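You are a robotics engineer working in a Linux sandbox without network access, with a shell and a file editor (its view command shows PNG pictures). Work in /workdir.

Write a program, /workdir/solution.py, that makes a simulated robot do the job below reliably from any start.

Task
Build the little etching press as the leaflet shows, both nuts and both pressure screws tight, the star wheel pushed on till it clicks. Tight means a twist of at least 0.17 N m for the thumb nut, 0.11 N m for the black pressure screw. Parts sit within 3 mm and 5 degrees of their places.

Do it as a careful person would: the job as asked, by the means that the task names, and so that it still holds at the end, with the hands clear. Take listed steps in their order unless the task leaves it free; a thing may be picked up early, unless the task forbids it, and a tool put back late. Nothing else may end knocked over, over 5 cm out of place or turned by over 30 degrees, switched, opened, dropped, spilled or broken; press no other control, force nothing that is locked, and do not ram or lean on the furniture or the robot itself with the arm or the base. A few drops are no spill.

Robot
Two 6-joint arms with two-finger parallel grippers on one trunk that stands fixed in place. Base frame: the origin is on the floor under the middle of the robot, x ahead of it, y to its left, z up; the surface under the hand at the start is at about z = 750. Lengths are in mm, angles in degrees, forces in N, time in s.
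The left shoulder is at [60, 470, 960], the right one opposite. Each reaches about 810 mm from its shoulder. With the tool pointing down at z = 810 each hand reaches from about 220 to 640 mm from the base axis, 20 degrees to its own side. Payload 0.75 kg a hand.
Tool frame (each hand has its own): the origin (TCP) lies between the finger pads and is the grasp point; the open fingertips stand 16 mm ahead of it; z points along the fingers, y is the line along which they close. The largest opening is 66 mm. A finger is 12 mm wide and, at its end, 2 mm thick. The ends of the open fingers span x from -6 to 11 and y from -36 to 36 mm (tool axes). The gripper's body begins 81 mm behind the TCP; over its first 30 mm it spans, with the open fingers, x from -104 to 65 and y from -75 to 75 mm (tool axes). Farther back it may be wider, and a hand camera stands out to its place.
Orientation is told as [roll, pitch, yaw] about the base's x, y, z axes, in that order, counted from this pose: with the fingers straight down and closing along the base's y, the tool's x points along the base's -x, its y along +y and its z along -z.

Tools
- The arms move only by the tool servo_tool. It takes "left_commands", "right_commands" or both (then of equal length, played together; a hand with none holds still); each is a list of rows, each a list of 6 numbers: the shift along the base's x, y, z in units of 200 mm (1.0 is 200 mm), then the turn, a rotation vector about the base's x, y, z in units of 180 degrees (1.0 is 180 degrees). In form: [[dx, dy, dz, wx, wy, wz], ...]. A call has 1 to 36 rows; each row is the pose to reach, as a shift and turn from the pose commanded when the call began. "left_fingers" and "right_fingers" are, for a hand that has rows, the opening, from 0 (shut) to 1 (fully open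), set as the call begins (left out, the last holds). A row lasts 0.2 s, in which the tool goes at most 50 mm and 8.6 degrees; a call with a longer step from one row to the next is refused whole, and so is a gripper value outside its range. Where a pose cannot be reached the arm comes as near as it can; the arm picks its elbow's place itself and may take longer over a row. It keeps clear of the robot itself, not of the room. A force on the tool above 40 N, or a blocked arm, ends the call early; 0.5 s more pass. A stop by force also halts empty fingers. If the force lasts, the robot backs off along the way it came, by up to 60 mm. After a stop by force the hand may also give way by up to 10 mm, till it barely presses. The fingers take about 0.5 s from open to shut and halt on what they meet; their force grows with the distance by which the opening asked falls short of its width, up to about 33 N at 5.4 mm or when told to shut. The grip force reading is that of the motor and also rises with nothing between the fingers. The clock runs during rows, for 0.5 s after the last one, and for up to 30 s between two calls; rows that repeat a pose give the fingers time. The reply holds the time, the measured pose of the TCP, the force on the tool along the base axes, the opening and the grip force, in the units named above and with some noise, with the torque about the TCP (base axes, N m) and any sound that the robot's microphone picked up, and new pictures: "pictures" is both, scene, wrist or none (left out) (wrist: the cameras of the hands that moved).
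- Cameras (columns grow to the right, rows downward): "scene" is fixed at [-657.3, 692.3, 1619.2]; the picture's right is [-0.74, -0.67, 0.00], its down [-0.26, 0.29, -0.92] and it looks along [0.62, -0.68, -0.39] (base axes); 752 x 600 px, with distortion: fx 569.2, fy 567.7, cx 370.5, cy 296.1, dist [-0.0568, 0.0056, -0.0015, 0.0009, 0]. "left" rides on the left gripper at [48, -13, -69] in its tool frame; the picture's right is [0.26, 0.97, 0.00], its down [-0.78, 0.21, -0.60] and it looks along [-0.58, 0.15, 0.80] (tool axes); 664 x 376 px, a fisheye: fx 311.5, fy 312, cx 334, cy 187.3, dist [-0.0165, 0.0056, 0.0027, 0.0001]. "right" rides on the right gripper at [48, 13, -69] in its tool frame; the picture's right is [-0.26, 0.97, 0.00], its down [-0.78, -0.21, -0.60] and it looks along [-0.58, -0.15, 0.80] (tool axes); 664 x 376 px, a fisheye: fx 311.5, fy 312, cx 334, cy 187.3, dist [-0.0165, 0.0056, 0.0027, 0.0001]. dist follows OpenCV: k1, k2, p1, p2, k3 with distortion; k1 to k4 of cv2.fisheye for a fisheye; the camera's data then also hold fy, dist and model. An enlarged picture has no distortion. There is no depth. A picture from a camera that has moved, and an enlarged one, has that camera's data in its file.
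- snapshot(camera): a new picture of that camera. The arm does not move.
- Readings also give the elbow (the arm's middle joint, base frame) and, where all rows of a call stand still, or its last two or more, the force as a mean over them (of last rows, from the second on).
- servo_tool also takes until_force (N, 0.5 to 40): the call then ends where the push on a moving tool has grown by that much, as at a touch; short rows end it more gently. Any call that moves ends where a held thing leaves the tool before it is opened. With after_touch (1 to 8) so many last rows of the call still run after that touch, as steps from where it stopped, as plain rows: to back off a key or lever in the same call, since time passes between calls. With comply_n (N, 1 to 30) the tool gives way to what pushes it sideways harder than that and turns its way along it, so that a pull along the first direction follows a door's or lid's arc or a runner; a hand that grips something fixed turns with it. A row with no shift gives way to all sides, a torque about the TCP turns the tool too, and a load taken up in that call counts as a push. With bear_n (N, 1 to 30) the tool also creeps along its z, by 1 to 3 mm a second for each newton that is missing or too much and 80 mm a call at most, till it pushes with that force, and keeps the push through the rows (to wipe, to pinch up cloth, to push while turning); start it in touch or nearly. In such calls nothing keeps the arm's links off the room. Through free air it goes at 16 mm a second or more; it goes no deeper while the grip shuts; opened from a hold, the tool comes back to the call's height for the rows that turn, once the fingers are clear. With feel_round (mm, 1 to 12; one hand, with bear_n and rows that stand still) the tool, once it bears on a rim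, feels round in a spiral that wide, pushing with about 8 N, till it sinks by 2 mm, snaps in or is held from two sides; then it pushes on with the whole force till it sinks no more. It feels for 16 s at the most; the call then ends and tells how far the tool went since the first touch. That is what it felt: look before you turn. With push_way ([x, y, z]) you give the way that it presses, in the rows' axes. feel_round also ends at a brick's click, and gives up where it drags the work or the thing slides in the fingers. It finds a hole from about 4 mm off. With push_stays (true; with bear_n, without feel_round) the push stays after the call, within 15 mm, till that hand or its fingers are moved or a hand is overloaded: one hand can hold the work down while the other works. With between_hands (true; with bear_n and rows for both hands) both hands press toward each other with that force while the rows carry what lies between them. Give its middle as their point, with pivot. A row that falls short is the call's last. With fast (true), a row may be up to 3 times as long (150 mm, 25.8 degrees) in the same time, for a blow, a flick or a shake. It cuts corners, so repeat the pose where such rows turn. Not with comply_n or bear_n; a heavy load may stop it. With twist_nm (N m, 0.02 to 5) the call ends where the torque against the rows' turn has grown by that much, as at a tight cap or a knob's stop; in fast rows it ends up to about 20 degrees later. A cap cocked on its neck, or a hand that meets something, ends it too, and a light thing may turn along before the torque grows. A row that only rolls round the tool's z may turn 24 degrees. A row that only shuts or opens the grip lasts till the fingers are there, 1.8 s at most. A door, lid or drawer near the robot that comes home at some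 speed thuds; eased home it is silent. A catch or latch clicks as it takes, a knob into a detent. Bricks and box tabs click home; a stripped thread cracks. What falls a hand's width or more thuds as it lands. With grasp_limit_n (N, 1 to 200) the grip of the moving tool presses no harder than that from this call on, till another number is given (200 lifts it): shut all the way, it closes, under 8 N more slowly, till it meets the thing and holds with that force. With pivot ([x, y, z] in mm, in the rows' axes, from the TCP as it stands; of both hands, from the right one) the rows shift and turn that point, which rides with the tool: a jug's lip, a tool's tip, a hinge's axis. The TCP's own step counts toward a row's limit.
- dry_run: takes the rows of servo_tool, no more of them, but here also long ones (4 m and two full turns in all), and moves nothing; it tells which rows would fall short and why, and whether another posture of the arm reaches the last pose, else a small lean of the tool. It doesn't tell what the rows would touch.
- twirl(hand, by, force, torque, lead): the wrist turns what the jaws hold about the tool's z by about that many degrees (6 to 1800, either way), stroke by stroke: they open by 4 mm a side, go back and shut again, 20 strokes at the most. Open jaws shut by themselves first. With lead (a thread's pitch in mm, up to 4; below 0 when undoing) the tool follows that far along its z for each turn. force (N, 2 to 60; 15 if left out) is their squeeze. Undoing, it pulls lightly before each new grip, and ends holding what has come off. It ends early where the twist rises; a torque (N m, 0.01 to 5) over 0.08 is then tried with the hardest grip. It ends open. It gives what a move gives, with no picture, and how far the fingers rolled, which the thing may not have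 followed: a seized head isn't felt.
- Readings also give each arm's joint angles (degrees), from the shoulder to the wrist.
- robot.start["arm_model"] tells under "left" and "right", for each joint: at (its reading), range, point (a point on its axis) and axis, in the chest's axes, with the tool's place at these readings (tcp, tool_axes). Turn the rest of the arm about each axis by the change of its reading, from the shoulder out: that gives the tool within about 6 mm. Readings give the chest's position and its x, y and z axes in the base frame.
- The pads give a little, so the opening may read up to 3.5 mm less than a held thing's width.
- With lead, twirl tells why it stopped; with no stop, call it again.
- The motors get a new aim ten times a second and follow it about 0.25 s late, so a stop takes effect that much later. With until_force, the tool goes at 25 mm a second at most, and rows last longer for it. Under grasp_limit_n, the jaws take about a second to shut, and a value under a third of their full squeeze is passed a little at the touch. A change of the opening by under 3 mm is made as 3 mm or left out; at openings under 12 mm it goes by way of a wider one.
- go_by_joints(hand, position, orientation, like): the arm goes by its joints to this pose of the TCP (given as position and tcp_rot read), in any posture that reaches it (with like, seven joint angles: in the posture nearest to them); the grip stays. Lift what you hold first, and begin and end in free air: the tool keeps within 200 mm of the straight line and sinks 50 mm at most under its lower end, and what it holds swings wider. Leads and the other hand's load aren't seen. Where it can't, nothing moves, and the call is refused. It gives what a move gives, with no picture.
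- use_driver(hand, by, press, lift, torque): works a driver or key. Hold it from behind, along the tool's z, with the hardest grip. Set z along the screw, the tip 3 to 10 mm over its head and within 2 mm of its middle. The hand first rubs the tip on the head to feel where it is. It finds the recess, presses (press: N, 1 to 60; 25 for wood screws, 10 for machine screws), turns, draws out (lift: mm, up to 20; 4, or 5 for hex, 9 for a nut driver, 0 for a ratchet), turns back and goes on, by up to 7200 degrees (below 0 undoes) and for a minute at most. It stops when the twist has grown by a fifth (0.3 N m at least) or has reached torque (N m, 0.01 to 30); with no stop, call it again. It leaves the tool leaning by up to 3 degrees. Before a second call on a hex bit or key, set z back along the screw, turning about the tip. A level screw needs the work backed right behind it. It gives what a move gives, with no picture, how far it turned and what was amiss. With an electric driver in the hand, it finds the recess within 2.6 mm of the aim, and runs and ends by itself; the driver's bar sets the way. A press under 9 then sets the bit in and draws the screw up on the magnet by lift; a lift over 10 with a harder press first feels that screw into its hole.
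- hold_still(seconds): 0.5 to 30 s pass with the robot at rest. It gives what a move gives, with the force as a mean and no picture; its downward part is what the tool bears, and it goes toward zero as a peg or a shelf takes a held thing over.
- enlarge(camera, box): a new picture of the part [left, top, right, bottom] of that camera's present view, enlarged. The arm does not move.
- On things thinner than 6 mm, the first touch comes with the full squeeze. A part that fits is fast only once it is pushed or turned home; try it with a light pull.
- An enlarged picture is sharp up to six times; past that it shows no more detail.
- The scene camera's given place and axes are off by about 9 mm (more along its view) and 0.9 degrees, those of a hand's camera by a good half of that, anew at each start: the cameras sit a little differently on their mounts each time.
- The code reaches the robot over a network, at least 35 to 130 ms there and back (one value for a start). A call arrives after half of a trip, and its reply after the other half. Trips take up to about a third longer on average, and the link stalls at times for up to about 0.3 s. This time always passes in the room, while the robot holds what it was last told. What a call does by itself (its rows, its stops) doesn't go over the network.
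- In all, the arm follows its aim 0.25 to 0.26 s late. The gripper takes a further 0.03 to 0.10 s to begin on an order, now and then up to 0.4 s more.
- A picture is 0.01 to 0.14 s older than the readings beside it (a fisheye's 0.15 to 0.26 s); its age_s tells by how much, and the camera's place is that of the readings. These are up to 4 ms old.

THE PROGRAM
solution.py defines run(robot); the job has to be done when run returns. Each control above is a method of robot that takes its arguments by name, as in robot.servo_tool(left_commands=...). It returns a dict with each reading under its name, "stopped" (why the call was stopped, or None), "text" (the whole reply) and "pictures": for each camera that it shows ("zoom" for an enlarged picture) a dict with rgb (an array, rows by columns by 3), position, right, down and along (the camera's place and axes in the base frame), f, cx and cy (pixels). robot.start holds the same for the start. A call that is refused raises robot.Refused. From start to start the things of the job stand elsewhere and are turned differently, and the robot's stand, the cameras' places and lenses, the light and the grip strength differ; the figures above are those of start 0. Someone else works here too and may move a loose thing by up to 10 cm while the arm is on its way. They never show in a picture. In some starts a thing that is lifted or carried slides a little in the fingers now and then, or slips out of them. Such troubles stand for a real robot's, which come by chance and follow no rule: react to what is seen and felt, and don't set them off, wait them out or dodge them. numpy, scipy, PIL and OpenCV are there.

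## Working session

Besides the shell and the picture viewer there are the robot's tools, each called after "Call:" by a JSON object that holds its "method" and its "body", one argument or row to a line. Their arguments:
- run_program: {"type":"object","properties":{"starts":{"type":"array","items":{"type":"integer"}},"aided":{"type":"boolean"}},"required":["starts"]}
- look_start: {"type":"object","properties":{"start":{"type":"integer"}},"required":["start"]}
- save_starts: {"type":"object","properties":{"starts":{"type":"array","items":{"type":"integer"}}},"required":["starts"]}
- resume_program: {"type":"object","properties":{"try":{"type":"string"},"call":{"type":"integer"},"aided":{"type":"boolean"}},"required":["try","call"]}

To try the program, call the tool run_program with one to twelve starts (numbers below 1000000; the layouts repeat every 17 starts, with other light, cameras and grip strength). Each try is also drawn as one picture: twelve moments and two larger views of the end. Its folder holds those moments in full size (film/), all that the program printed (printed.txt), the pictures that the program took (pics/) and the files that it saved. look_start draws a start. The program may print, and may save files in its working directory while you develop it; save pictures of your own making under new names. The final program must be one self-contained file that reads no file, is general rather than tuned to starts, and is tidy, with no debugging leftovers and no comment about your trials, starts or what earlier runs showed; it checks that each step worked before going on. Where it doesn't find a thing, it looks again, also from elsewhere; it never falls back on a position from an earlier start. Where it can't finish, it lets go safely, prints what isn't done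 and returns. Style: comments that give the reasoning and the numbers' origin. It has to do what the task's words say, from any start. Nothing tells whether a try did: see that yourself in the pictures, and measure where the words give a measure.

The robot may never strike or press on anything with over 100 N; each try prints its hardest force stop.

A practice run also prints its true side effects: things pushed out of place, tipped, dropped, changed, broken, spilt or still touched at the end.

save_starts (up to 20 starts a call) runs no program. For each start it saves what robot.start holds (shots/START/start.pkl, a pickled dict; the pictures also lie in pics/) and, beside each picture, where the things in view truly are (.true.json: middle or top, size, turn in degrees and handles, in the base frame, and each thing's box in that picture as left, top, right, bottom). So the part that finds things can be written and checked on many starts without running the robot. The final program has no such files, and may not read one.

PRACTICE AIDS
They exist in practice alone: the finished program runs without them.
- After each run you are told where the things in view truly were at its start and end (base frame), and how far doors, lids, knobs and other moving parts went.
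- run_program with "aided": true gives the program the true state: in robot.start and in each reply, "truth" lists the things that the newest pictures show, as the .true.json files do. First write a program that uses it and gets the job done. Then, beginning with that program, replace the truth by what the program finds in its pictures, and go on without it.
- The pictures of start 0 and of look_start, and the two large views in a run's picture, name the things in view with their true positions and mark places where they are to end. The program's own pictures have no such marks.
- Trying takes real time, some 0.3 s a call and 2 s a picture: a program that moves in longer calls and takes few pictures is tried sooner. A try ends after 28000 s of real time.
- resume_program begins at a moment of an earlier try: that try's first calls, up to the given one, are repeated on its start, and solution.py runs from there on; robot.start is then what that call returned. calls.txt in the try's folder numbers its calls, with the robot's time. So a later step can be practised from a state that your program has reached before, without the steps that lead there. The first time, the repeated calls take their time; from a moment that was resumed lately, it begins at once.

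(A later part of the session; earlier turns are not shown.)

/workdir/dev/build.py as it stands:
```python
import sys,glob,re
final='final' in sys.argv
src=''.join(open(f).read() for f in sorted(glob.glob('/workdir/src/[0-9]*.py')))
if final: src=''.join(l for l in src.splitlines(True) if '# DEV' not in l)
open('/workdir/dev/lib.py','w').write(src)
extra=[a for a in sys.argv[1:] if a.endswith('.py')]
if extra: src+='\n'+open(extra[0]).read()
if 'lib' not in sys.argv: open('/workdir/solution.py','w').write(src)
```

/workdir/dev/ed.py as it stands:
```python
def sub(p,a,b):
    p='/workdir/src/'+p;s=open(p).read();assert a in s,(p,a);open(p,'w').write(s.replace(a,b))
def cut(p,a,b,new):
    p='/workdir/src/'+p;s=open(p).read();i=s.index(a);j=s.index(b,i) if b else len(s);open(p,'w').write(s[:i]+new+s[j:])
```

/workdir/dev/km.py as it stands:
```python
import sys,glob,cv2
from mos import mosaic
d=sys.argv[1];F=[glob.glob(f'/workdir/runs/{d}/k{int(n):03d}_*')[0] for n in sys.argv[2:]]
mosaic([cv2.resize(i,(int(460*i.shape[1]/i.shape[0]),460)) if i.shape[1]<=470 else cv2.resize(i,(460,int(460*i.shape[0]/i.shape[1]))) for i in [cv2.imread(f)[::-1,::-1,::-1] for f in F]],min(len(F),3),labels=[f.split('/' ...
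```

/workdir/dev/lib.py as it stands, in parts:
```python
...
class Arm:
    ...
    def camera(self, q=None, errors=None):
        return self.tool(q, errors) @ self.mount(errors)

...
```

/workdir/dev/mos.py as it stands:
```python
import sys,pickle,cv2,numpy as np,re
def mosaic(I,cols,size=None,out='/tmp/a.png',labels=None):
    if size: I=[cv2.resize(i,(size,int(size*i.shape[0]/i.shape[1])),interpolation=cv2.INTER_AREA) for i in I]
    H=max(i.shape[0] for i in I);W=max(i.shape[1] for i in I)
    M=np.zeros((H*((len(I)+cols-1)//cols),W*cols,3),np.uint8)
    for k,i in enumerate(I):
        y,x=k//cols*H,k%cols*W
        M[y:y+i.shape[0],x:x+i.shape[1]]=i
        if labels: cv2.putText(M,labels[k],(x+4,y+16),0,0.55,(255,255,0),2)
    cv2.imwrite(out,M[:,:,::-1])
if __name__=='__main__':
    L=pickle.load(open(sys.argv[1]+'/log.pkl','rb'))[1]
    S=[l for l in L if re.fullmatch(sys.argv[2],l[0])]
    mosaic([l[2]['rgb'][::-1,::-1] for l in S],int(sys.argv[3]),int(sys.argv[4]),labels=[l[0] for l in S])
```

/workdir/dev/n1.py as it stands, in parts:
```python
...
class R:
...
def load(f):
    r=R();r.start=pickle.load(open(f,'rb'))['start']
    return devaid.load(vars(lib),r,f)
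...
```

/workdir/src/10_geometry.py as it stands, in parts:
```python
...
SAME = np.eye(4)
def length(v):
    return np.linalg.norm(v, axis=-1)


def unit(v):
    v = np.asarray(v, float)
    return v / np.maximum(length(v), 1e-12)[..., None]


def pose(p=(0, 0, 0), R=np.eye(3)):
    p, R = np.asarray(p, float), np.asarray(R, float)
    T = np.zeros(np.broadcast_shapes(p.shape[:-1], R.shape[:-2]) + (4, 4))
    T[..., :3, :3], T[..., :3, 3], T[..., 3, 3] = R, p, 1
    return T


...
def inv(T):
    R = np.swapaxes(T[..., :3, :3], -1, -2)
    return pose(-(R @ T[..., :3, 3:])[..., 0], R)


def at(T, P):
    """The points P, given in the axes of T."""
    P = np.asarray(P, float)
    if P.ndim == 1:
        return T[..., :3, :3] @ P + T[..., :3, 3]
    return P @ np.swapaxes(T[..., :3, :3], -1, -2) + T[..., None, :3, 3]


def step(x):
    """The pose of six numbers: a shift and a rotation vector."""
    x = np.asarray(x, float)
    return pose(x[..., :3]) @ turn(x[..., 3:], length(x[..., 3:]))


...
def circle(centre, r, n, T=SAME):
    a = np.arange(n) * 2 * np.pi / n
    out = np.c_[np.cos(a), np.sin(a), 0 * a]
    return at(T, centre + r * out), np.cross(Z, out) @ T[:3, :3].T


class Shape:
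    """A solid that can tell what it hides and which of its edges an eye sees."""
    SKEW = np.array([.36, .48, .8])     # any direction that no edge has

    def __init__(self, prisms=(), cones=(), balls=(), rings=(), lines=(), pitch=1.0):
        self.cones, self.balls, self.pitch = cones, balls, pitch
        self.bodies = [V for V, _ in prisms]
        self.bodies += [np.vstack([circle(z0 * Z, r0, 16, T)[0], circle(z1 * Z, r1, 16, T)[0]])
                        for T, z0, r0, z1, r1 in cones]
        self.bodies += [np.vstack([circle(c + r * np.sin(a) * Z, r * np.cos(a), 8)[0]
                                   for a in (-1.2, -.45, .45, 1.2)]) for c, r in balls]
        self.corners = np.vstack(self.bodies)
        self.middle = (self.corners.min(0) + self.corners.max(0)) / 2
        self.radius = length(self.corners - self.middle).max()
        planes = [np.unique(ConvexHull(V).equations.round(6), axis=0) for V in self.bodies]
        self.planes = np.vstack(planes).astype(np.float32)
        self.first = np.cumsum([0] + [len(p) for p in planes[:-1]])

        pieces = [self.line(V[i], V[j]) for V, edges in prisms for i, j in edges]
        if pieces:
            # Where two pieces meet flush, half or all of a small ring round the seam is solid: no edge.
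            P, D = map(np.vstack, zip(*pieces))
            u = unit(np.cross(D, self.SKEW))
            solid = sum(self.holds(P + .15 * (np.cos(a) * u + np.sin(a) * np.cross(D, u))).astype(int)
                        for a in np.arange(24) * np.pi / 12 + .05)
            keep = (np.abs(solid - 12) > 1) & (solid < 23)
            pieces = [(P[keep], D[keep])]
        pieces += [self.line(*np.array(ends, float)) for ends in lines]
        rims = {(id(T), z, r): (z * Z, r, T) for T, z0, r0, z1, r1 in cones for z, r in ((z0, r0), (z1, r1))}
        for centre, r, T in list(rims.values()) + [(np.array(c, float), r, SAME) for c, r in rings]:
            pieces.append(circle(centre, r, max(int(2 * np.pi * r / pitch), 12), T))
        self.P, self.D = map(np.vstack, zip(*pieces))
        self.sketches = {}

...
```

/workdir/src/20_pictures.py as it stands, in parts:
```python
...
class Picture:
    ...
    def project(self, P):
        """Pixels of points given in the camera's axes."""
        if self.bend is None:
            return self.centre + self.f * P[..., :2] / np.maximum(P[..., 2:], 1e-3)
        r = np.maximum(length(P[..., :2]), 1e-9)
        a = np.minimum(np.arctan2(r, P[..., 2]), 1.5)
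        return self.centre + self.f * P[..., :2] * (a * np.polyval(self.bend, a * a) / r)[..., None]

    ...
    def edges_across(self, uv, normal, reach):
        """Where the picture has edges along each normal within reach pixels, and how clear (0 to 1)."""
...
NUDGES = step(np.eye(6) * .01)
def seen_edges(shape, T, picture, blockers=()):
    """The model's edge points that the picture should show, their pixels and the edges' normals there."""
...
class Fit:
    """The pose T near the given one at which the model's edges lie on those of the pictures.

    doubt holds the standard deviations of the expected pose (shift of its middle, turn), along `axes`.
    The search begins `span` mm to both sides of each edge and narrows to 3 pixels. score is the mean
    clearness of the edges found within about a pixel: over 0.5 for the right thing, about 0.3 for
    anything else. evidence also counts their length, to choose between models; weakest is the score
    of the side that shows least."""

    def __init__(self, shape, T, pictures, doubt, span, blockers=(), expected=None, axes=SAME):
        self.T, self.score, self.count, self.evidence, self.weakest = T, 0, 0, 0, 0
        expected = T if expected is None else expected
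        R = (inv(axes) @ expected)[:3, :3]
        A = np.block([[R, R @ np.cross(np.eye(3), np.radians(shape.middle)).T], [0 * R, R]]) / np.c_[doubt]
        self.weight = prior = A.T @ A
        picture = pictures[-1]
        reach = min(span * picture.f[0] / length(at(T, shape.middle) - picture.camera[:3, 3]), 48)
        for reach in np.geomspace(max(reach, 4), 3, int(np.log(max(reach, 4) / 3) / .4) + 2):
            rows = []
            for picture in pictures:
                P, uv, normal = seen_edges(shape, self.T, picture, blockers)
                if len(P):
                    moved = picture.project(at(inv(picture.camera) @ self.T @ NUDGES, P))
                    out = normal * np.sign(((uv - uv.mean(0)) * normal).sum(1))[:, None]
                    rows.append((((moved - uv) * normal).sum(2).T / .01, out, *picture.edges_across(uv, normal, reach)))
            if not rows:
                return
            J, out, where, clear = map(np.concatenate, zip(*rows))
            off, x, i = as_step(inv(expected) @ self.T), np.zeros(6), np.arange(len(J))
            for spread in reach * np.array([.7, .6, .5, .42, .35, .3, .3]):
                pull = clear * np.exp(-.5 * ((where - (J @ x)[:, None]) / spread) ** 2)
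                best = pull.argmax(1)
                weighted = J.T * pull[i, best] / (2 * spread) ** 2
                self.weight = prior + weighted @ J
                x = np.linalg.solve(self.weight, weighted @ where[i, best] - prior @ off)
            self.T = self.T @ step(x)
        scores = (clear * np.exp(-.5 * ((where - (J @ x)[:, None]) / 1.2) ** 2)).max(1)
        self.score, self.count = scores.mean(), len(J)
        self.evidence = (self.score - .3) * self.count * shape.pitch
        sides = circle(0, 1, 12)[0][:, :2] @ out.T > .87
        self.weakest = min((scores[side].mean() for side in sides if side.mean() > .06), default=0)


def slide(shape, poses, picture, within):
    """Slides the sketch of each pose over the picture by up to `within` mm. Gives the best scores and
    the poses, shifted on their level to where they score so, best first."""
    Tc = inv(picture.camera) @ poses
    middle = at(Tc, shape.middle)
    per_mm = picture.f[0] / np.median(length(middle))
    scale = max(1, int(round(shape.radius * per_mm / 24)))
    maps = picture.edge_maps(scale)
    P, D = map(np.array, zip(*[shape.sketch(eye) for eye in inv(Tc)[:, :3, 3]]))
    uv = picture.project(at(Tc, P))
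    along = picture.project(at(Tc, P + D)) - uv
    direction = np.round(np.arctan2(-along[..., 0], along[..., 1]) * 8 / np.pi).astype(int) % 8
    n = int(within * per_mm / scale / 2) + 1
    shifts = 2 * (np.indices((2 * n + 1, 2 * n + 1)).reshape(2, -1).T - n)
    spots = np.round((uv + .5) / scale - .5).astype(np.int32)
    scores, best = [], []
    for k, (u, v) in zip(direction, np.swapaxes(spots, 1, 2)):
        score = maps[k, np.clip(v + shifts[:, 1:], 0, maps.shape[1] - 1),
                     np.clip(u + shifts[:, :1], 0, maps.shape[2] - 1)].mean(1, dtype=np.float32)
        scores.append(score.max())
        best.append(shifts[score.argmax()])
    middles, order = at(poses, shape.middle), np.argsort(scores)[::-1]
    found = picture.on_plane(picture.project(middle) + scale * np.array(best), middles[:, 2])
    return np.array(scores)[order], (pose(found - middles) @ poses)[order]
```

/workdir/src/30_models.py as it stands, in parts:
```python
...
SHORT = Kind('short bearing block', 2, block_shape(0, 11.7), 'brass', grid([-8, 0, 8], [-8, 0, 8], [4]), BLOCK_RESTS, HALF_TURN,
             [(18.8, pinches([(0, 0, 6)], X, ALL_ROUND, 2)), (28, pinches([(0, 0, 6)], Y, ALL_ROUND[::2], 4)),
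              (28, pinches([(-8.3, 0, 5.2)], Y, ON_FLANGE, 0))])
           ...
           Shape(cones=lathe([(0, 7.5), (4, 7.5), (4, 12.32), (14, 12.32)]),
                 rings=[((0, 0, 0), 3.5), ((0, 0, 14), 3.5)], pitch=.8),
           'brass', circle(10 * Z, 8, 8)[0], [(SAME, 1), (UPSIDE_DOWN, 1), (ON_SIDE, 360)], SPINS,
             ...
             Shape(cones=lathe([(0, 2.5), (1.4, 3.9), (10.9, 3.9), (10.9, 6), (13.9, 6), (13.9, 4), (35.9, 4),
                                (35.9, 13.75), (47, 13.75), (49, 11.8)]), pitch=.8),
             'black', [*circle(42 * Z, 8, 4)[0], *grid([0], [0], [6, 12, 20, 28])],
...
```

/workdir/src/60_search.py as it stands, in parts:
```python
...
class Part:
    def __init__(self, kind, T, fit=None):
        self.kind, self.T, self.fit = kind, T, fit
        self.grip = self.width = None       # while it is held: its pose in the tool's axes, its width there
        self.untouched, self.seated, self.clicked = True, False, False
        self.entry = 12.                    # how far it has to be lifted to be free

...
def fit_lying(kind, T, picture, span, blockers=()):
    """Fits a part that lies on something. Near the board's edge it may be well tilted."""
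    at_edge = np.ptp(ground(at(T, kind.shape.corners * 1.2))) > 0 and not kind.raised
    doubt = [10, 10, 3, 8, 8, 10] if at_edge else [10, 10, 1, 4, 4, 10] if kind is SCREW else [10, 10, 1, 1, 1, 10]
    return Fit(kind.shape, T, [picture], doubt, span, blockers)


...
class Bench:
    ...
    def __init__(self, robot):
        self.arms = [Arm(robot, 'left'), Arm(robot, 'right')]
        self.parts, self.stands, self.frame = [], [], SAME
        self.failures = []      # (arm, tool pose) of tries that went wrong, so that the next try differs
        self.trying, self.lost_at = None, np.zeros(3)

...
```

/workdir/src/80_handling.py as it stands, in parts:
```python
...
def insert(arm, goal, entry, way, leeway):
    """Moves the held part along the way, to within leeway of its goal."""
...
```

```bash
cd /workdir/runs; grep -A1 "locate pressure\|inspect pressure" 042_start7/notes.txt | grep -v "^--" | paste - - | cut -c1-250 | head -50; cd ../dev; cat n2.py > /dev/null; python - <<'E'
import cv2,glob
for f in sorted(glob.glob('/workdir/runs/042_start7/pics/*_zoom.png'))[:5]: print(f,cv2.imread(f).shape)
E
```

```text
104|   locate pressure screw [0.2, 0.56, 0.56] 0.45 408 moved [-0.86 -2.66 -0.16  0.17 -0.21 -0.  ] at [  33.56 -346.42    9.79] TRUE [  33 -347   10] yaw 40.0 tilt 90	104|      pic 182
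104|   locate pressure screw [0.53, 0.53] 0.39 369 moved [-0.55  0.12  0.3  -0.18 -0.18 -0.  ] at [  33.22 -346.31   10.41] TRUE [  33 -347   10] yaw 40.0 tilt 90	104|      pic 183
106|   inspect pressure screw 92 0.5 245 slid [-0.29  0.96  0.58  0.24  0.01  0.42] w 25.9 at [  33.64 -346.99   33.79] TRUE [  34 -347   33] yaw 38.0 tilt 90	106|      pic 184
107|   inspect pressure screw 92 0.52 244 slid [-0.04 -0.01  0.09 -0.02 -0.01 -0.04] w 25.9 at [ 40.35   1.16 154.94] TRUE [ 40   1 154] yaw -94.0 tilt 0	107|      pic 185
109|   inspect pressure screw 92 0.49 223 slid [-0.17 -0.11 -0.28 -0.13 -0.08 -0.23] w 25.9 at [ 40.53  -0.01 134.18] TRUE [ 40   0 133] yaw -93.0 tilt 0	109|      pic 187
110|   locate pressure screw [0.54, 0.54] 0.43 354 moved [-1.07  0.01  2.17  0.1  -0.39 -0.  ] at [ 40.33  -0.22 134.67] TRUE [ 40   0 133] yaw -93.0 tilt 0	110|      pic 189
110|   locate pressure screw [0.63, 0.63] 0.51 347 moved [ 0.    0.43 -0.04  0.28 -0.05 -0.01] at [ 40.31  -0.05 134.63] TRUE [ 40   0 133] yaw -93.0 tilt 0	110|      pic 190
110|   locate pressure screw [0.68, 0.68] 0.57 344 moved [ 0.08  0.16 -0.12 -0.14 -0.15 -0.  ] at [ 40.33   0.17 134.51] TRUE [ 40   0 133] yaw -93.0 tilt 0	110|      pic 191
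110|   locate pressure screw [0.69, 0.69] 0.56 326 moved [ 0.3  -0.13 -0.27  0.29 -0.07 -0.  ] at [ 40.54  -0.12 134.24] TRUE [ 40   0 133] yaw 154.0 tilt 0	110|      pic 192
110|   locate pressure screw [0.67, 0.67] 0.52 320 moved [ 0.15  0.22 -0.5   0.33  0.06 -0.  ] at [ 40.69  -0.14 133.74] TRUE [ 40   0 133] yaw 40.0 tilt 0	110|      pic 193
111|   locate pressure screw [0.71, 0.71] 0.56 320 moved [ 0.01  0.85 -0.56  0.09  0.2  -0.  ] at [ 40.81   0.57 133.19] TRUE [ 41   0 132] yaw -75.0 tilt 0	111|      pic 194
111|   locate pressure screw [0.72, 0.71] 0.56 318 moved [ 0.01  0.18 -0.41  0.07 -0.01 -0.  ] at [ 40.88   0.69 132.77] TRUE [ 41   0 132] yaw 172.0 tilt 0	111|      pic 195
111|   locate pressure screw [0.69, 0.69] 0.51 313 moved [-0.14 -0.13 -0.44  0.09 -0.28 -0.  ] at [ 40.61   0.5  132.34] TRUE [ 41   0 131] yaw 57.0 tilt 0	111|      pic 196
111|   locate pressure screw [0.66, 0.66] 0.5 312 moved [ 0.35 -0.17  0.03  0.06 -0.08 -0.  ] at [ 40.84   0.28 132.37] TRUE [ 41   1 131] yaw -56.0 tilt 0	111|      pic 197
111|   locate pressure screw [0.67, 0.67] 0.49 312 moved [-0.03  0.03 -0.01 -0.01  0.01 -0.  ] at [ 40.81   0.32 132.36] TRUE [ 41   1 131] yaw -56.0 tilt 0	111|      pic 199
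111|   locate pressure screw [0.68, 0.68] 0.52 304 moved [ 0.19 -0.16 -0.59 -0.04  0.06 -0.  ] at [ 41.01   0.16 131.77] TRUE [ 41   1 131] yaw -172.0 tilt 0	111|      pic 200
111|   locate pressure screw [0.69, 0.69] 0.51 301 moved [ 0.    0.75 -0.75 -0.01  0.22 -0.  ] at [ 41.12   0.92 131.02] TRUE [ 41   1 130] yaw 74.0 tilt 0	111|      pic 201
111|   locate pressure screw [0.71, 0.71] 0.51 309 moved [ 0.13  0.4  -0.1   0.03  0.11 -0.  ] at [ 41.37   1.3  130.92] TRUE [ 41   1 130] yaw -40.0 tilt 0	111|      pic 202
112|   locate pressure screw [0.68, 0.68] 0.47 303 moved [-0.11  0.06 -0.53  0.11 -0.22 -0.  ] at [ 41.19   1.31 130.39] TRUE [ 41   1 129] yaw -153.0 tilt 0	112|      pic 203
112|   locate pressure screw [0.66, 0.66] 0.44 296 moved [ 0.43 -0.46 -0.17 -0.15 -0.27 -0.  ] at [ 41.44   0.88 130.21] TRUE [ 41   1 129] yaw 94.0 tilt 0	112|      pic 204
112|   locate pressure screw [0.63, 0.63] 0.49 295 moved [ 0.25 -0.29 -0.19 -0.3  -0.06 -0.  ] at [ 41.58   0.77 130.03] TRUE [ 41   1 129] yaw -21.0 tilt 0	112|      pic 205
112|   locate pressure screw [0.66, 0.66] 0.48 294 moved [-0.07 -0.13 -0.05 -0.01  0.05 -0.  ] at [ 41.53   0.64 129.98] TRUE [ 41   1 129] yaw -21.0 tilt 0	112|      pic 207
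112|   locate pressure screw [0.64, 0.64] 0.42 294 moved [ 0.18  0.7  -0.86  0.06  0.21 -0.  ] at [ 41.8    1.41 129.12] TRUE [ 41   1 128] yaw -135.0 tilt 0	112|      pic 208
112|   locate pressure screw [0.68, 0.68] 0.39 294 moved [-0.29  0.05 -0.16 -0.1  -0.11 -0.  ] at [ 41.53   1.49 128.96] TRUE [ 41   1 128] yaw 111.0 tilt 0	112|      pic 209
112|   locate pressure screw [0.61, 0.61] 0.42 288 moved [ 0.41  0.12 -0.67  0.03 -0.32 -0.  ] at [ 41.77   1.63 128.29] TRUE [ 42   1 128] yaw -3.0 tilt 0	112|      pic 210
113|   locate pressure screw [0.66, 0.66] 0.4 282 moved [ 0.48 -0.87  0.06 -0.39 -0.16 -0.  ] at [ 42.07   0.91 128.35] TRUE [ 42   2 127] yaw -116.0 tilt 0	113|      pic 211
113|   locate pressure screw [0.67, 0.67] 0.49 281 moved [ 0.2  -0.16 -0.45 -0.35 -0.06 -0.  ] at [ 42.2    1.03 127.9 ] TRUE [ 42   2 127] yaw 128.0 tilt 0	113|      pic 212
113|   locate pressure screw [0.67, 0.67] 0.44 277 moved [-0.19  0.56 -0.54 -0.25  0.25  0.  ] at [ 42.09   1.81 127.36] TRUE [ 42   2 126] yaw 15.0 tilt 0	113|      pic 213
113|   locate pressure screw [0.67, 0.67] 0.44 278 moved [ 0.04  0.07 -0.01  0.07  0.04 -0.  ] at [ 42.14   1.85 127.35] TRUE [ 42   2 126] yaw 15.0 tilt 0	113|      pic 215
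113|   locate pressure screw [0.65, 0.65] 0.4 277 moved [ 0.03 -0.22 -0.33 -0.23 -0.43  0.  ] at [ 42.08   1.78 127.02] TRUE [ 42   2 126] yaw -88.0 tilt 0	113|      pic 216
113|   locate pressure screw [0.67, 0.67] 0.44 277 moved [ 0.37  0.1  -0.13 -0.08 -0.32  0.  ] at [ 42.17   1.99 126.89] TRUE [ 42   2 126] yaw -93.0 tilt 0	113|      pic 217
113|   locate pressure screw [0.68, 0.68] 0.47 277 moved [ 0.26 -0.23 -0.13 -0.13 -0.18 -0.  ] at [ 42.25   1.84 126.76] TRUE [ 42   2 126] yaw -93.0 tilt 0	113|      pic 218
113|   locate pressure screw [0.67, 0.67] 0.45 277 moved [ 0.11 -0.15  0.06 -0.14 -0.22  0.  ] at [ 42.2    1.78 126.82] TRUE [ 42   2 126] yaw -93.0 tilt 0	113|      pic 219
114|   locate pressure screw [0.37, 0.59, 0.59] 0.49 416 moved [-1.19  3.09  0.8   3.06  0.24 -0.02] at [-226.32 -478.38   -0.53] TRUE [-226 -479   -1] yaw 84.0 tilt 90	114|      pic 221
114|   locate pressure screw [0.63, 0.63] 0.51 413 moved [ 0.44 -0.01  0.15 -0.01  0.12 -0.  ] at [-226.17 -478.4    -1.02] TRUE [-226 -479   -1] yaw 84.0 tilt 90	114|      pic 222
114|   inspect pressure screw 2 0.78 329 slid [-0.02 -0.7   1.19 -0.46  0.2   0.46] w 25.9 at [-226.89 -479.11   25.01] TRUE [-227 -480   25] yaw 84.0 tilt 90	114|      pic 223
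114|   inspect pressure screw 2 0.75 326 slid [ 0.65  0.11  0.6   0.2  -3.69 -0.19] w 25.9 at [-38.94   2.8  152.07] TRUE [-39   2 151] yaw 16.0 tilt 4	114|      pic 224
115|   inspect pressure screw 2 0.72 295 slid [-0.07  0.05  0.1   0.09  0.22 -0.08] w 25.9 at [-35.9    1.33 133.94] TRUE [-36   1 133] yaw 17.0 tilt 0	115|      pic 226
115|   locate pressure screw [0.23, 0.69] 0.58 383 moved [ 1.38  1.14  1.67 -0.28  0.06 -0.  ] at [-36.     1.6  134.17] TRUE [-36   1 133] yaw 17.0 tilt 0	115|      pic 228
116|   locate pressure screw [0.21, 0.44] 0.25 319 moved [-2.36 -1.91  0.66  0.06 -0.   -0.  ] at [-36.35   1.43 134.83] TRUE [-36   1 133] yaw 17.0 tilt 0	116|      pic 231
116|   locate pressure screw [0.25, 0.45] 0.31 276 moved [-2.98 -2.46 -0.6  -1.08  0.82  0.  ] at [-36.62   1.36 133.56] TRUE [-36   1 133] yaw 17.0 tilt 0	116|      pic 232
117|   locate pressure screw [0.44, 0.44] 0.31 276 moved [-0.21 -0.56 -0.02 -0.77  0.83  0.  ] at [-36.72   1.44 133.53] TRUE [-36   1 133] yaw 17.0 tilt 0	117|      pic 234
117|   locate pressure screw [0.36, 0.36] 0.31 223 moved [ 0.06 -0.65 -1.6   0.01 -0.06  0.  ] at [-36.71   0.76 131.94] TRUE [-36   1 133] yaw 17.0 tilt 0	117|      pic 235
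/workdir/runs/042_start7/pics/012_zoom.png (664, 664, 3)
/workdir/runs/042_start7/pics/017_zoom.png (664, 664, 3)
/workdir/runs/042_start7/pics/021_zoom.png (664, 664, 3)
/workdir/runs/042_start7/pics/027_zoom.png (664, 664, 3)
/workdir/runs/042_start7/pics/034_zoom.png (664, 664, 3)
```

```bash
cd /workdir/dev; python km.py 042_start7 182 184 191 228 231 235
```

```text
(no output)
```

View /tmp/a.png

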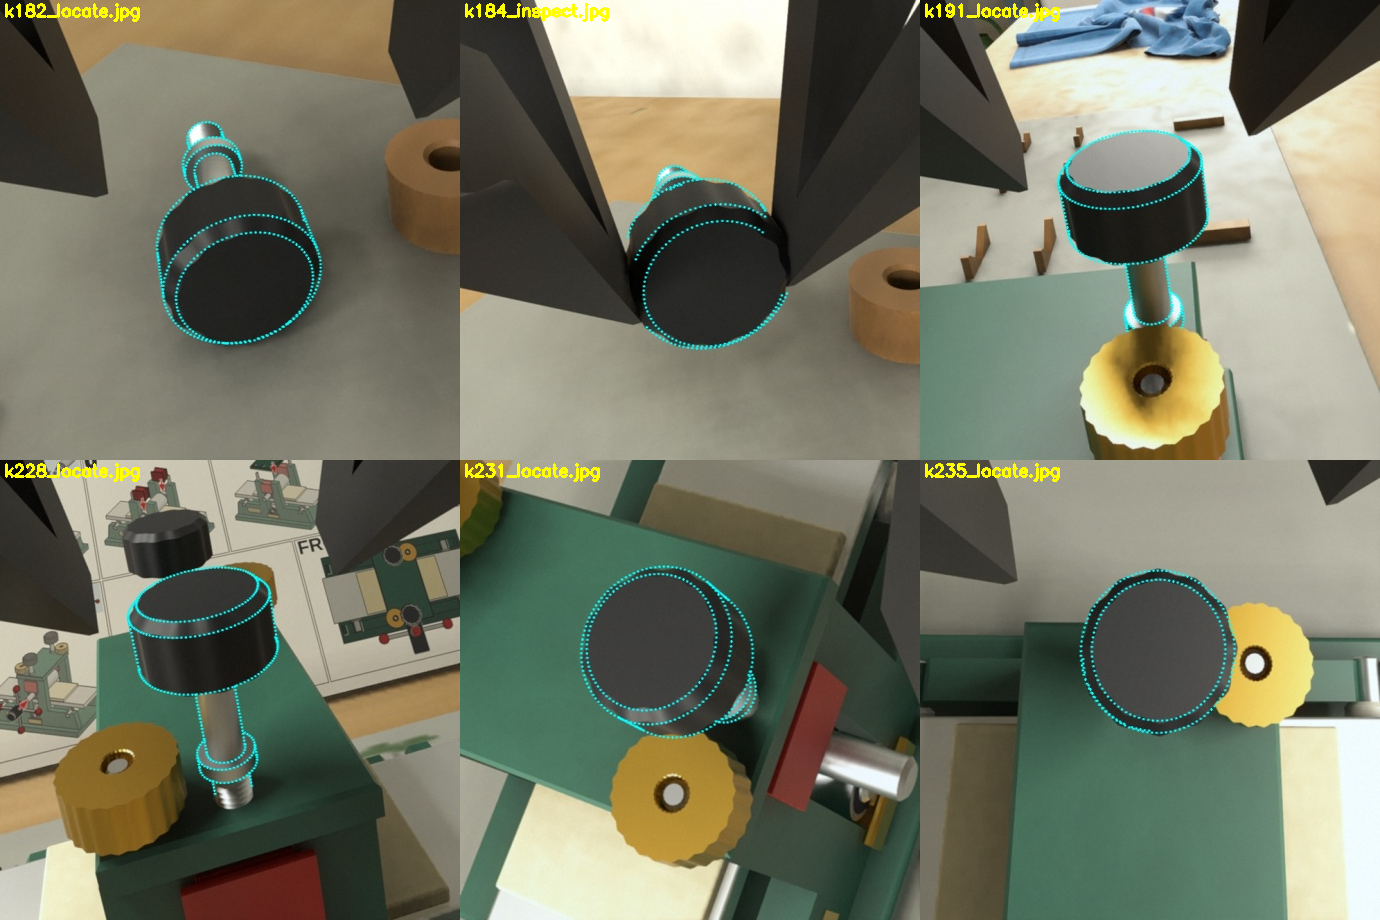

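```bash
cd /workdir/dev; cat mos.py; ls ../shots/9/pics; python - <<'E'
import cv2,numpy as np
I=[cv2.resize(cv2.imread(f'/workdir/shots/{k}/pics/000_scene.png'),(560,447)) for k in (0,4,9,11,13,16)]
cv2.imwrite('/tmp/a.png',np.vstack([np.hstack(I[:3]),np.hstack(I[3:])]))
E
```

```text
import sys,pickle,cv2,numpy as np,re
def mosaic(I,cols,size=None,out='/tmp/a.png',labels=None):
    if size: I=[cv2.resize(i,(size,int(size*i.shape[0]/i.shape[1])),interpolation=cv2.INTER_AREA) for i in I]
    H=max(i.shape[0] for i in I);W=max(i.shape[1] for i in I)
    M=np.zeros((H*((len(I)+cols-1)//cols),W*cols,3),np.uint8)
    for k,i in enumerate(I):
        y,x=k//cols*H,k%cols*W
        M[y:y+i.shape[0],x:x+i.shape[1]]=i
        if labels: cv2.putText(M,labels[k],(x+4,y+16),0,0.55,(255,255,0),2)
    cv2.imwrite(out,M[:,:,::-1])
if __name__=='__main__':
    L=pickle.load(open(sys.argv[1]+'/log.pkl','rb'))[1]
    S=[l for l in L if re.fullmatch(sys.argv[2],l[0])]
    mosaic([l[2]['rgb'][::-1,::-1] for l in S],int(sys.argv[3]),int(sys.argv[4]),labels=[l[0] for l in S])
000_left.json
000_left.png
000_left.true.json
000_right.json
000_right.png
000_right.true.json
000_scene.json
000_scene.png
000_scene.true.json
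```

View /tmp/a.png

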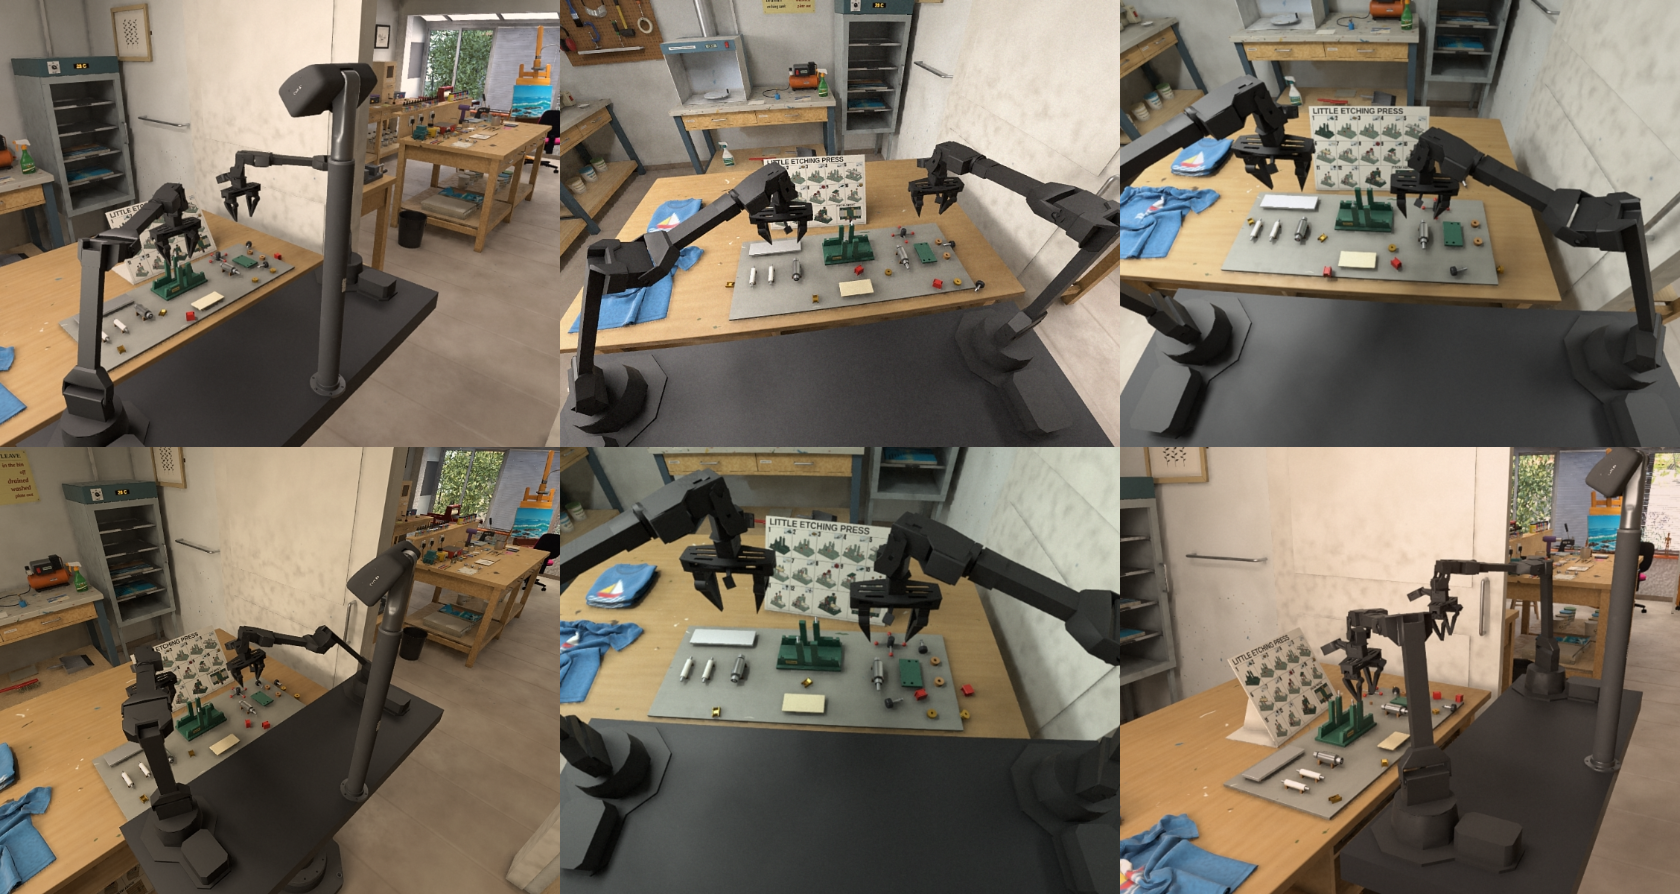

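```bash
cd /workdir/dev; cp -r ../src ../src_042; cat > /tmp/e.py <<'E'
from ed import *
# F5 roughness
sub('10_geometry.py','''    """A solid that can tell what it hides and which of its edges an eye sees."""''','''    """A solid that can tell what it hides and which of its edges an eye sees. Its edge points lie
    `pitch` mm apart; on a knurled part the true edges wave round them by `rough` mm."""''')
sub('10_geometry.py','''lines=(), pitch=1.0):
        self.cones, self.balls, self.pitch = cones, balls, pitch''','''lines=(), pitch=1.0, rough=0.):
        self.cones, self.balls, self.pitch, self.rough = cones, balls, pitch, rough''')
sub('20_pictures.py','''        picture = pictures[-1]
        reach = min(span * picture.f[0] / length(at(T, shape.middle) - picture.camera[:3, 3]), 48)
        for reach in np.geomspace(max(reach, 4), 3, int(np.log(max(reach, 4) / 3) / .4) + 2):
            rows = []
            for picture in pictures:
                P, uv, normal = seen_edges(shape, self.T, picture, blockers)
                if len(P):
                    moved = picture.project(at(inv(picture.camera) @ self.T @ NUDGES, P))
                    out = normal * np.sign(((uv - uv.mean(0)) * normal).sum(1))[:, None]
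                    rows.append((((moved - uv) * normal).sum(2).T / .01, out, *picture.edges_across(uv, normal, reach)))
            if not rows:
                return
            J, out, where, clear = map(np.concatenate, zip(*rows))
''','''        per_mm = picture.f[0] / length(at(T, shape.middle) - picture.camera[:3, 3])
        near = np.hypot(1.2, shape.rough * per_mm)
        widest = np.clip(span * per_mm / near, 3.3, 40)
        for reach in near * np.geomspace(widest, 2.5, int(np.log(widest / 2.5) / .4) + 2):
            P, uv, normal = seen_edges(shape, self.T, picture, blockers)
            if not len(P):
                return
            J = ((picture.project(at(inv(picture.camera) @ self.T @ NUDGES, P)) - uv) * normal).sum(2).T / .01
            where, clear = picture.edges_across(uv, normal, reach)
''')
sub('20_pictures.py','''def __init__(self, shape, T, pictures, doubt,''','''def __init__(self, shape, T, picture, doubt,''')
sub('20_pictures.py','''[:, None]) / 1.2) ** 2)).max(1)''','''[:, None]) / near) ** 2)).max(1)''')
sub('20_pictures.py','''        sides = circle(0, 1, 12)[0][:, :2] @ out.T > .87
''','''        out = normal * np.sign(((uv - uv.mean(0)) * normal).sum(1))[:, None]
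        sides = circle(0, 1, 12)[0][:, :2] @ out.T > .87
''')
sub('20_pictures.py','lie on those of the pictures.','lie on those of the picture.')
for f in ('60_search.py','80_handling.py'): sub(f,'[picture]','picture')
sub('20_pictures.py','''def slide(shape, poses''','''def polish(shape, fit, picture, doubt, blockers=(), expected=None, axes=SAME):
    """Bevels give a part parallel edges a millimetre apart, and a fit may catch on the wrong ones. So it
    is shaken, most along the line of sight, and begun anew until that no longer helps."""
    random, idle, middle = np.random.default_rng(0), 0, pose(shape.middle)
    while idle < (2 if fit.score > .78 else 8):
        shake = random.normal(size=7)
        sight = unit(at(fit.T, shape.middle) - picture.camera[:3, 3])
        T = pose(1.2 * shake[6] * sight) @ fit.T @ middle @ step(shake[:6] * np.repeat([.6, 22 / shape.radius], 3)) @ inv(middle)
        other = Fit(shape, T, picture, doubt, 2, blockers, expected, axes)
        idle = 0 if other.score > fit.score + .01 else idle + 1
        fit = max(fit, other, key=lambda fit: fit.score)
    return fit


def slide(shape, poses''')
sub('30_models.py','''((0, 0, 14), 3.5)], pitch=.8),''','''((0, 0, 14), 3.5)], pitch=.8, rough=.2),''')
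sub('30_models.py','''(49, 11.8)]), pitch=.8),''','''(49, 11.8)]), pitch=.8, rough=.2),''')
E
python /tmp/e.py && python build.py lib && cat > n3.py <<'E'
import sys,glob,time;sys.path.insert(0,'/workdir/dev')
from n1 import *
np.set_printoptions(precision=2);rng=np.random.default_rng(0)
tot=[]
for f in sorted(glob.glob('/tmp/case_*')):
    p,T=pickle.load(open(f,'rb'));s=SHORT.shape;best=Fit(s,T,p,[2,2,2,2,2,3],1).score;R=[];t=time.time()
    for k in range(10):
        T0=T@step(rng.normal(size=6)*[1.3,1.3,1.3,2,2,2]);d=np.array([3,3,3,3,3,4.5])
        a=max([Fit(s,T0,p,d,sp) for sp in (1,3)],key=lambda f:f.score)
        b=polish(s,a,p,d,expected=T0)
        R.append([length(at(x.T,s.middle)-at(T,s.middle))<.8 and x.score>best-.04 for x in (a,b)]+[b.score])
    tot+=R;print(f[10:-4],'%.2f'%best,np.mean(R,0),'%.0f ms'%((time.time()-t)*100))
print(np.mean(tot,0))
E
python n3.py
```

```text
Traceback (most recent call last):
  File "/tmp/e.py", line 1, in <module>
    from ed import *
ModuleNotFoundError: No module named 'ed'
python3.13: can't open file '/workdir/dev/n3.py': [Errno 2] No such file or directory
```

```bash
cd /workdir/dev; PYTHONPATH=. python /tmp/e.py && python build.py lib; cat > n3.py <<'E'
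import sys,glob,time;sys.path.insert(0,'/workdir/dev')
from n1 import *
np.set_printoptions(precision=2);rng=np.random.default_rng(0)
tot=[]
for f in sorted(glob.glob('/tmp/case_*')):
    p,T=pickle.load(open(f,'rb'));s=SHORT.shape;best=Fit(s,T,p,[2,2,2,2,2,3],1).score;R=[];t=time.time()
    for k in range(10):
        T0=T@step(rng.normal(size=6)*[1.3,1.3,1.3,2,2,2]);d=np.array([3,3,3,3,3,4.5])
        a=max([Fit(s,T0,p,d,sp) for sp in (1,3)],key=lambda f:f.score)
        b=polish(s,a,p,d,expected=T0)
        R.append([length(at(x.T,s.middle)-at(T,s.middle))<.8 and x.score>best-.04 for x in (a,b)]+[b.score])
    tot+=R;print(f[10:-4],'%.2f'%best,np.mean(R,0),'%.0f ms'%((time.time()-t)*100))
print(np.mean(tot,0))
E
python n3.py
```

```text
042_start3_1 0.83 [0.6  0.9  0.81] 123 ms
042_start3_10 0.85 [0.9  1.   0.85] 73 ms
042_start3_2 0.78 [0.9  0.9  0.75] 107 ms
042_start3_3 0.84 [1.   1.   0.84] 69 ms
042_start3_4 0.83 [1.   1.   0.83] 66 ms
042_start3_5 0.83 [1.   1.   0.83] 67 ms
042_start3_6 0.81 [0.9  1.   0.81] 86 ms
042_start3_7 0.87 [0.5  0.8  0.85] 140 ms
042_start3_8 0.87 [0.7  0.9  0.84] 142 ms
042_start3_9 0.88 [0.9  1.   0.88] 68 ms
042_start9_1 0.85 [0.9  1.   0.85] 106 ms
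042_start9_2 0.84 [0.9  0.9  0.81] 97 ms
042_start9_3 0.86 [1.   1.   0.86] 63 ms
042_start9_4 0.88 [0.9  1.   0.88] 65 ms
042_start9_5 0.89 [1.   1.   0.89] 63 ms
042_start9_6 0.86 [0.8  1.   0.85] 124 ms
042_start9_7 0.87 [0.5  0.9  0.87] 127 ms
042_start9_8 0.88 [0.7  0.9  0.85] 100 ms
042_start9_9 0.88 [1.   1.   0.88] 67 ms
[0.85 0.96 0.85]
```

```bash
cd /workdir/dev; cat > n3.py <<'E'
import sys,glob,time;sys.path.insert(0,'/workdir/dev')
from n1 import *
np.set_printoptions(precision=2)
def pol(shape, fit, picture, doubt, expected, pat, lat, dep, ang, spans):
    random, idle, middle = np.random.default_rng(0), 0, pose(shape.middle);n=0
    while idle < (pat[0] if fit.score > .8 else pat[1]):
        shake = random.normal(size=7);n+=1
        sight = unit(at(fit.T, shape.middle) - picture.camera[:3, 3])
        T = pose(dep * shake[6] * sight) @ fit.T @ middle @ step(shake[:6] * np.repeat([lat, ang / shape.radius], 3)) @ inv(middle)
        other = Fit(shape, T, picture, doubt, spans[n%len(spans)], (), expected)
        idle = 0 if other.score > fit.score + .01 else idle + 1
        fit = max(fit, other, key=lambda fit: fit.score)
    return fit,n
rng=np.random.default_rng(0);bad=[];s=SHORT.shape;d=np.array([3,3,3,3,3,4.5])
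for f in sorted(glob.glob('/tmp/case_*')):
    p,T=pickle.load(open(f,'rb'));best=Fit(s,T,p,[2,2,2,2,2,3],1).score
    for k in range(24):
        T0=pose(2*rng.normal()*unit(T[:3,3]-p.camera[:3,3]))@T@step(rng.normal(size=6)*[1,1,1,2,2,2])
        a=max([Fit(s,T0,p,d,sp) for sp in (1,3)],key=lambda f:f.score)
        if not(length(at(a.T,s.middle)-at(T,s.middle))<.8 and a.score>best-.04): bad.append((p,T,best,T0,a))
print(len(bad),np.percentile([b[4].score for b in bad],[10,50,90,100]))
for args in [((2,8),.6,1.2,22,[2]),((3,12),.6,1.2,22,[2]),((3,12),.6,2,22,[2]),((3,12),.6,2,40,[2]),((3,12),.4,2.5,40,[1,2]),((3,12),.8,2.5,50,[2,4]),((3,12),.3,3,50,[1.5])]:
    R=[]
    for p,T,best,T0,a in bad:
        x,n=pol(s,a,p,d,T0,*args);R.append([length(at(x.T,s.middle)-at(T,s.middle))<.8 and x.score>best-.04,n])
    print(args,np.mean(R,0))
E
python n3.py
```

```text
60 [0.45 0.56 0.76 0.83]
((2, 8), 0.6, 1.2, 22, [2]) [0.82 5.52]
((3, 12), 0.6, 1.2, 22, [2]) [0.82 7.07]
((3, 12), 0.6, 2, 22, [2]) [0.82 7.13]
((3, 12), 0.6, 2, 40, [2]) [0.93 6.47]
((3, 12), 0.4, 2.5, 40, [1, 2]) [0.9  7.57]
((3, 12), 0.8, 2.5, 50, [2, 4]) [0.93 5.82]
((3, 12), 0.3, 3, 50, [1.5]) [0.83 7.25]
```

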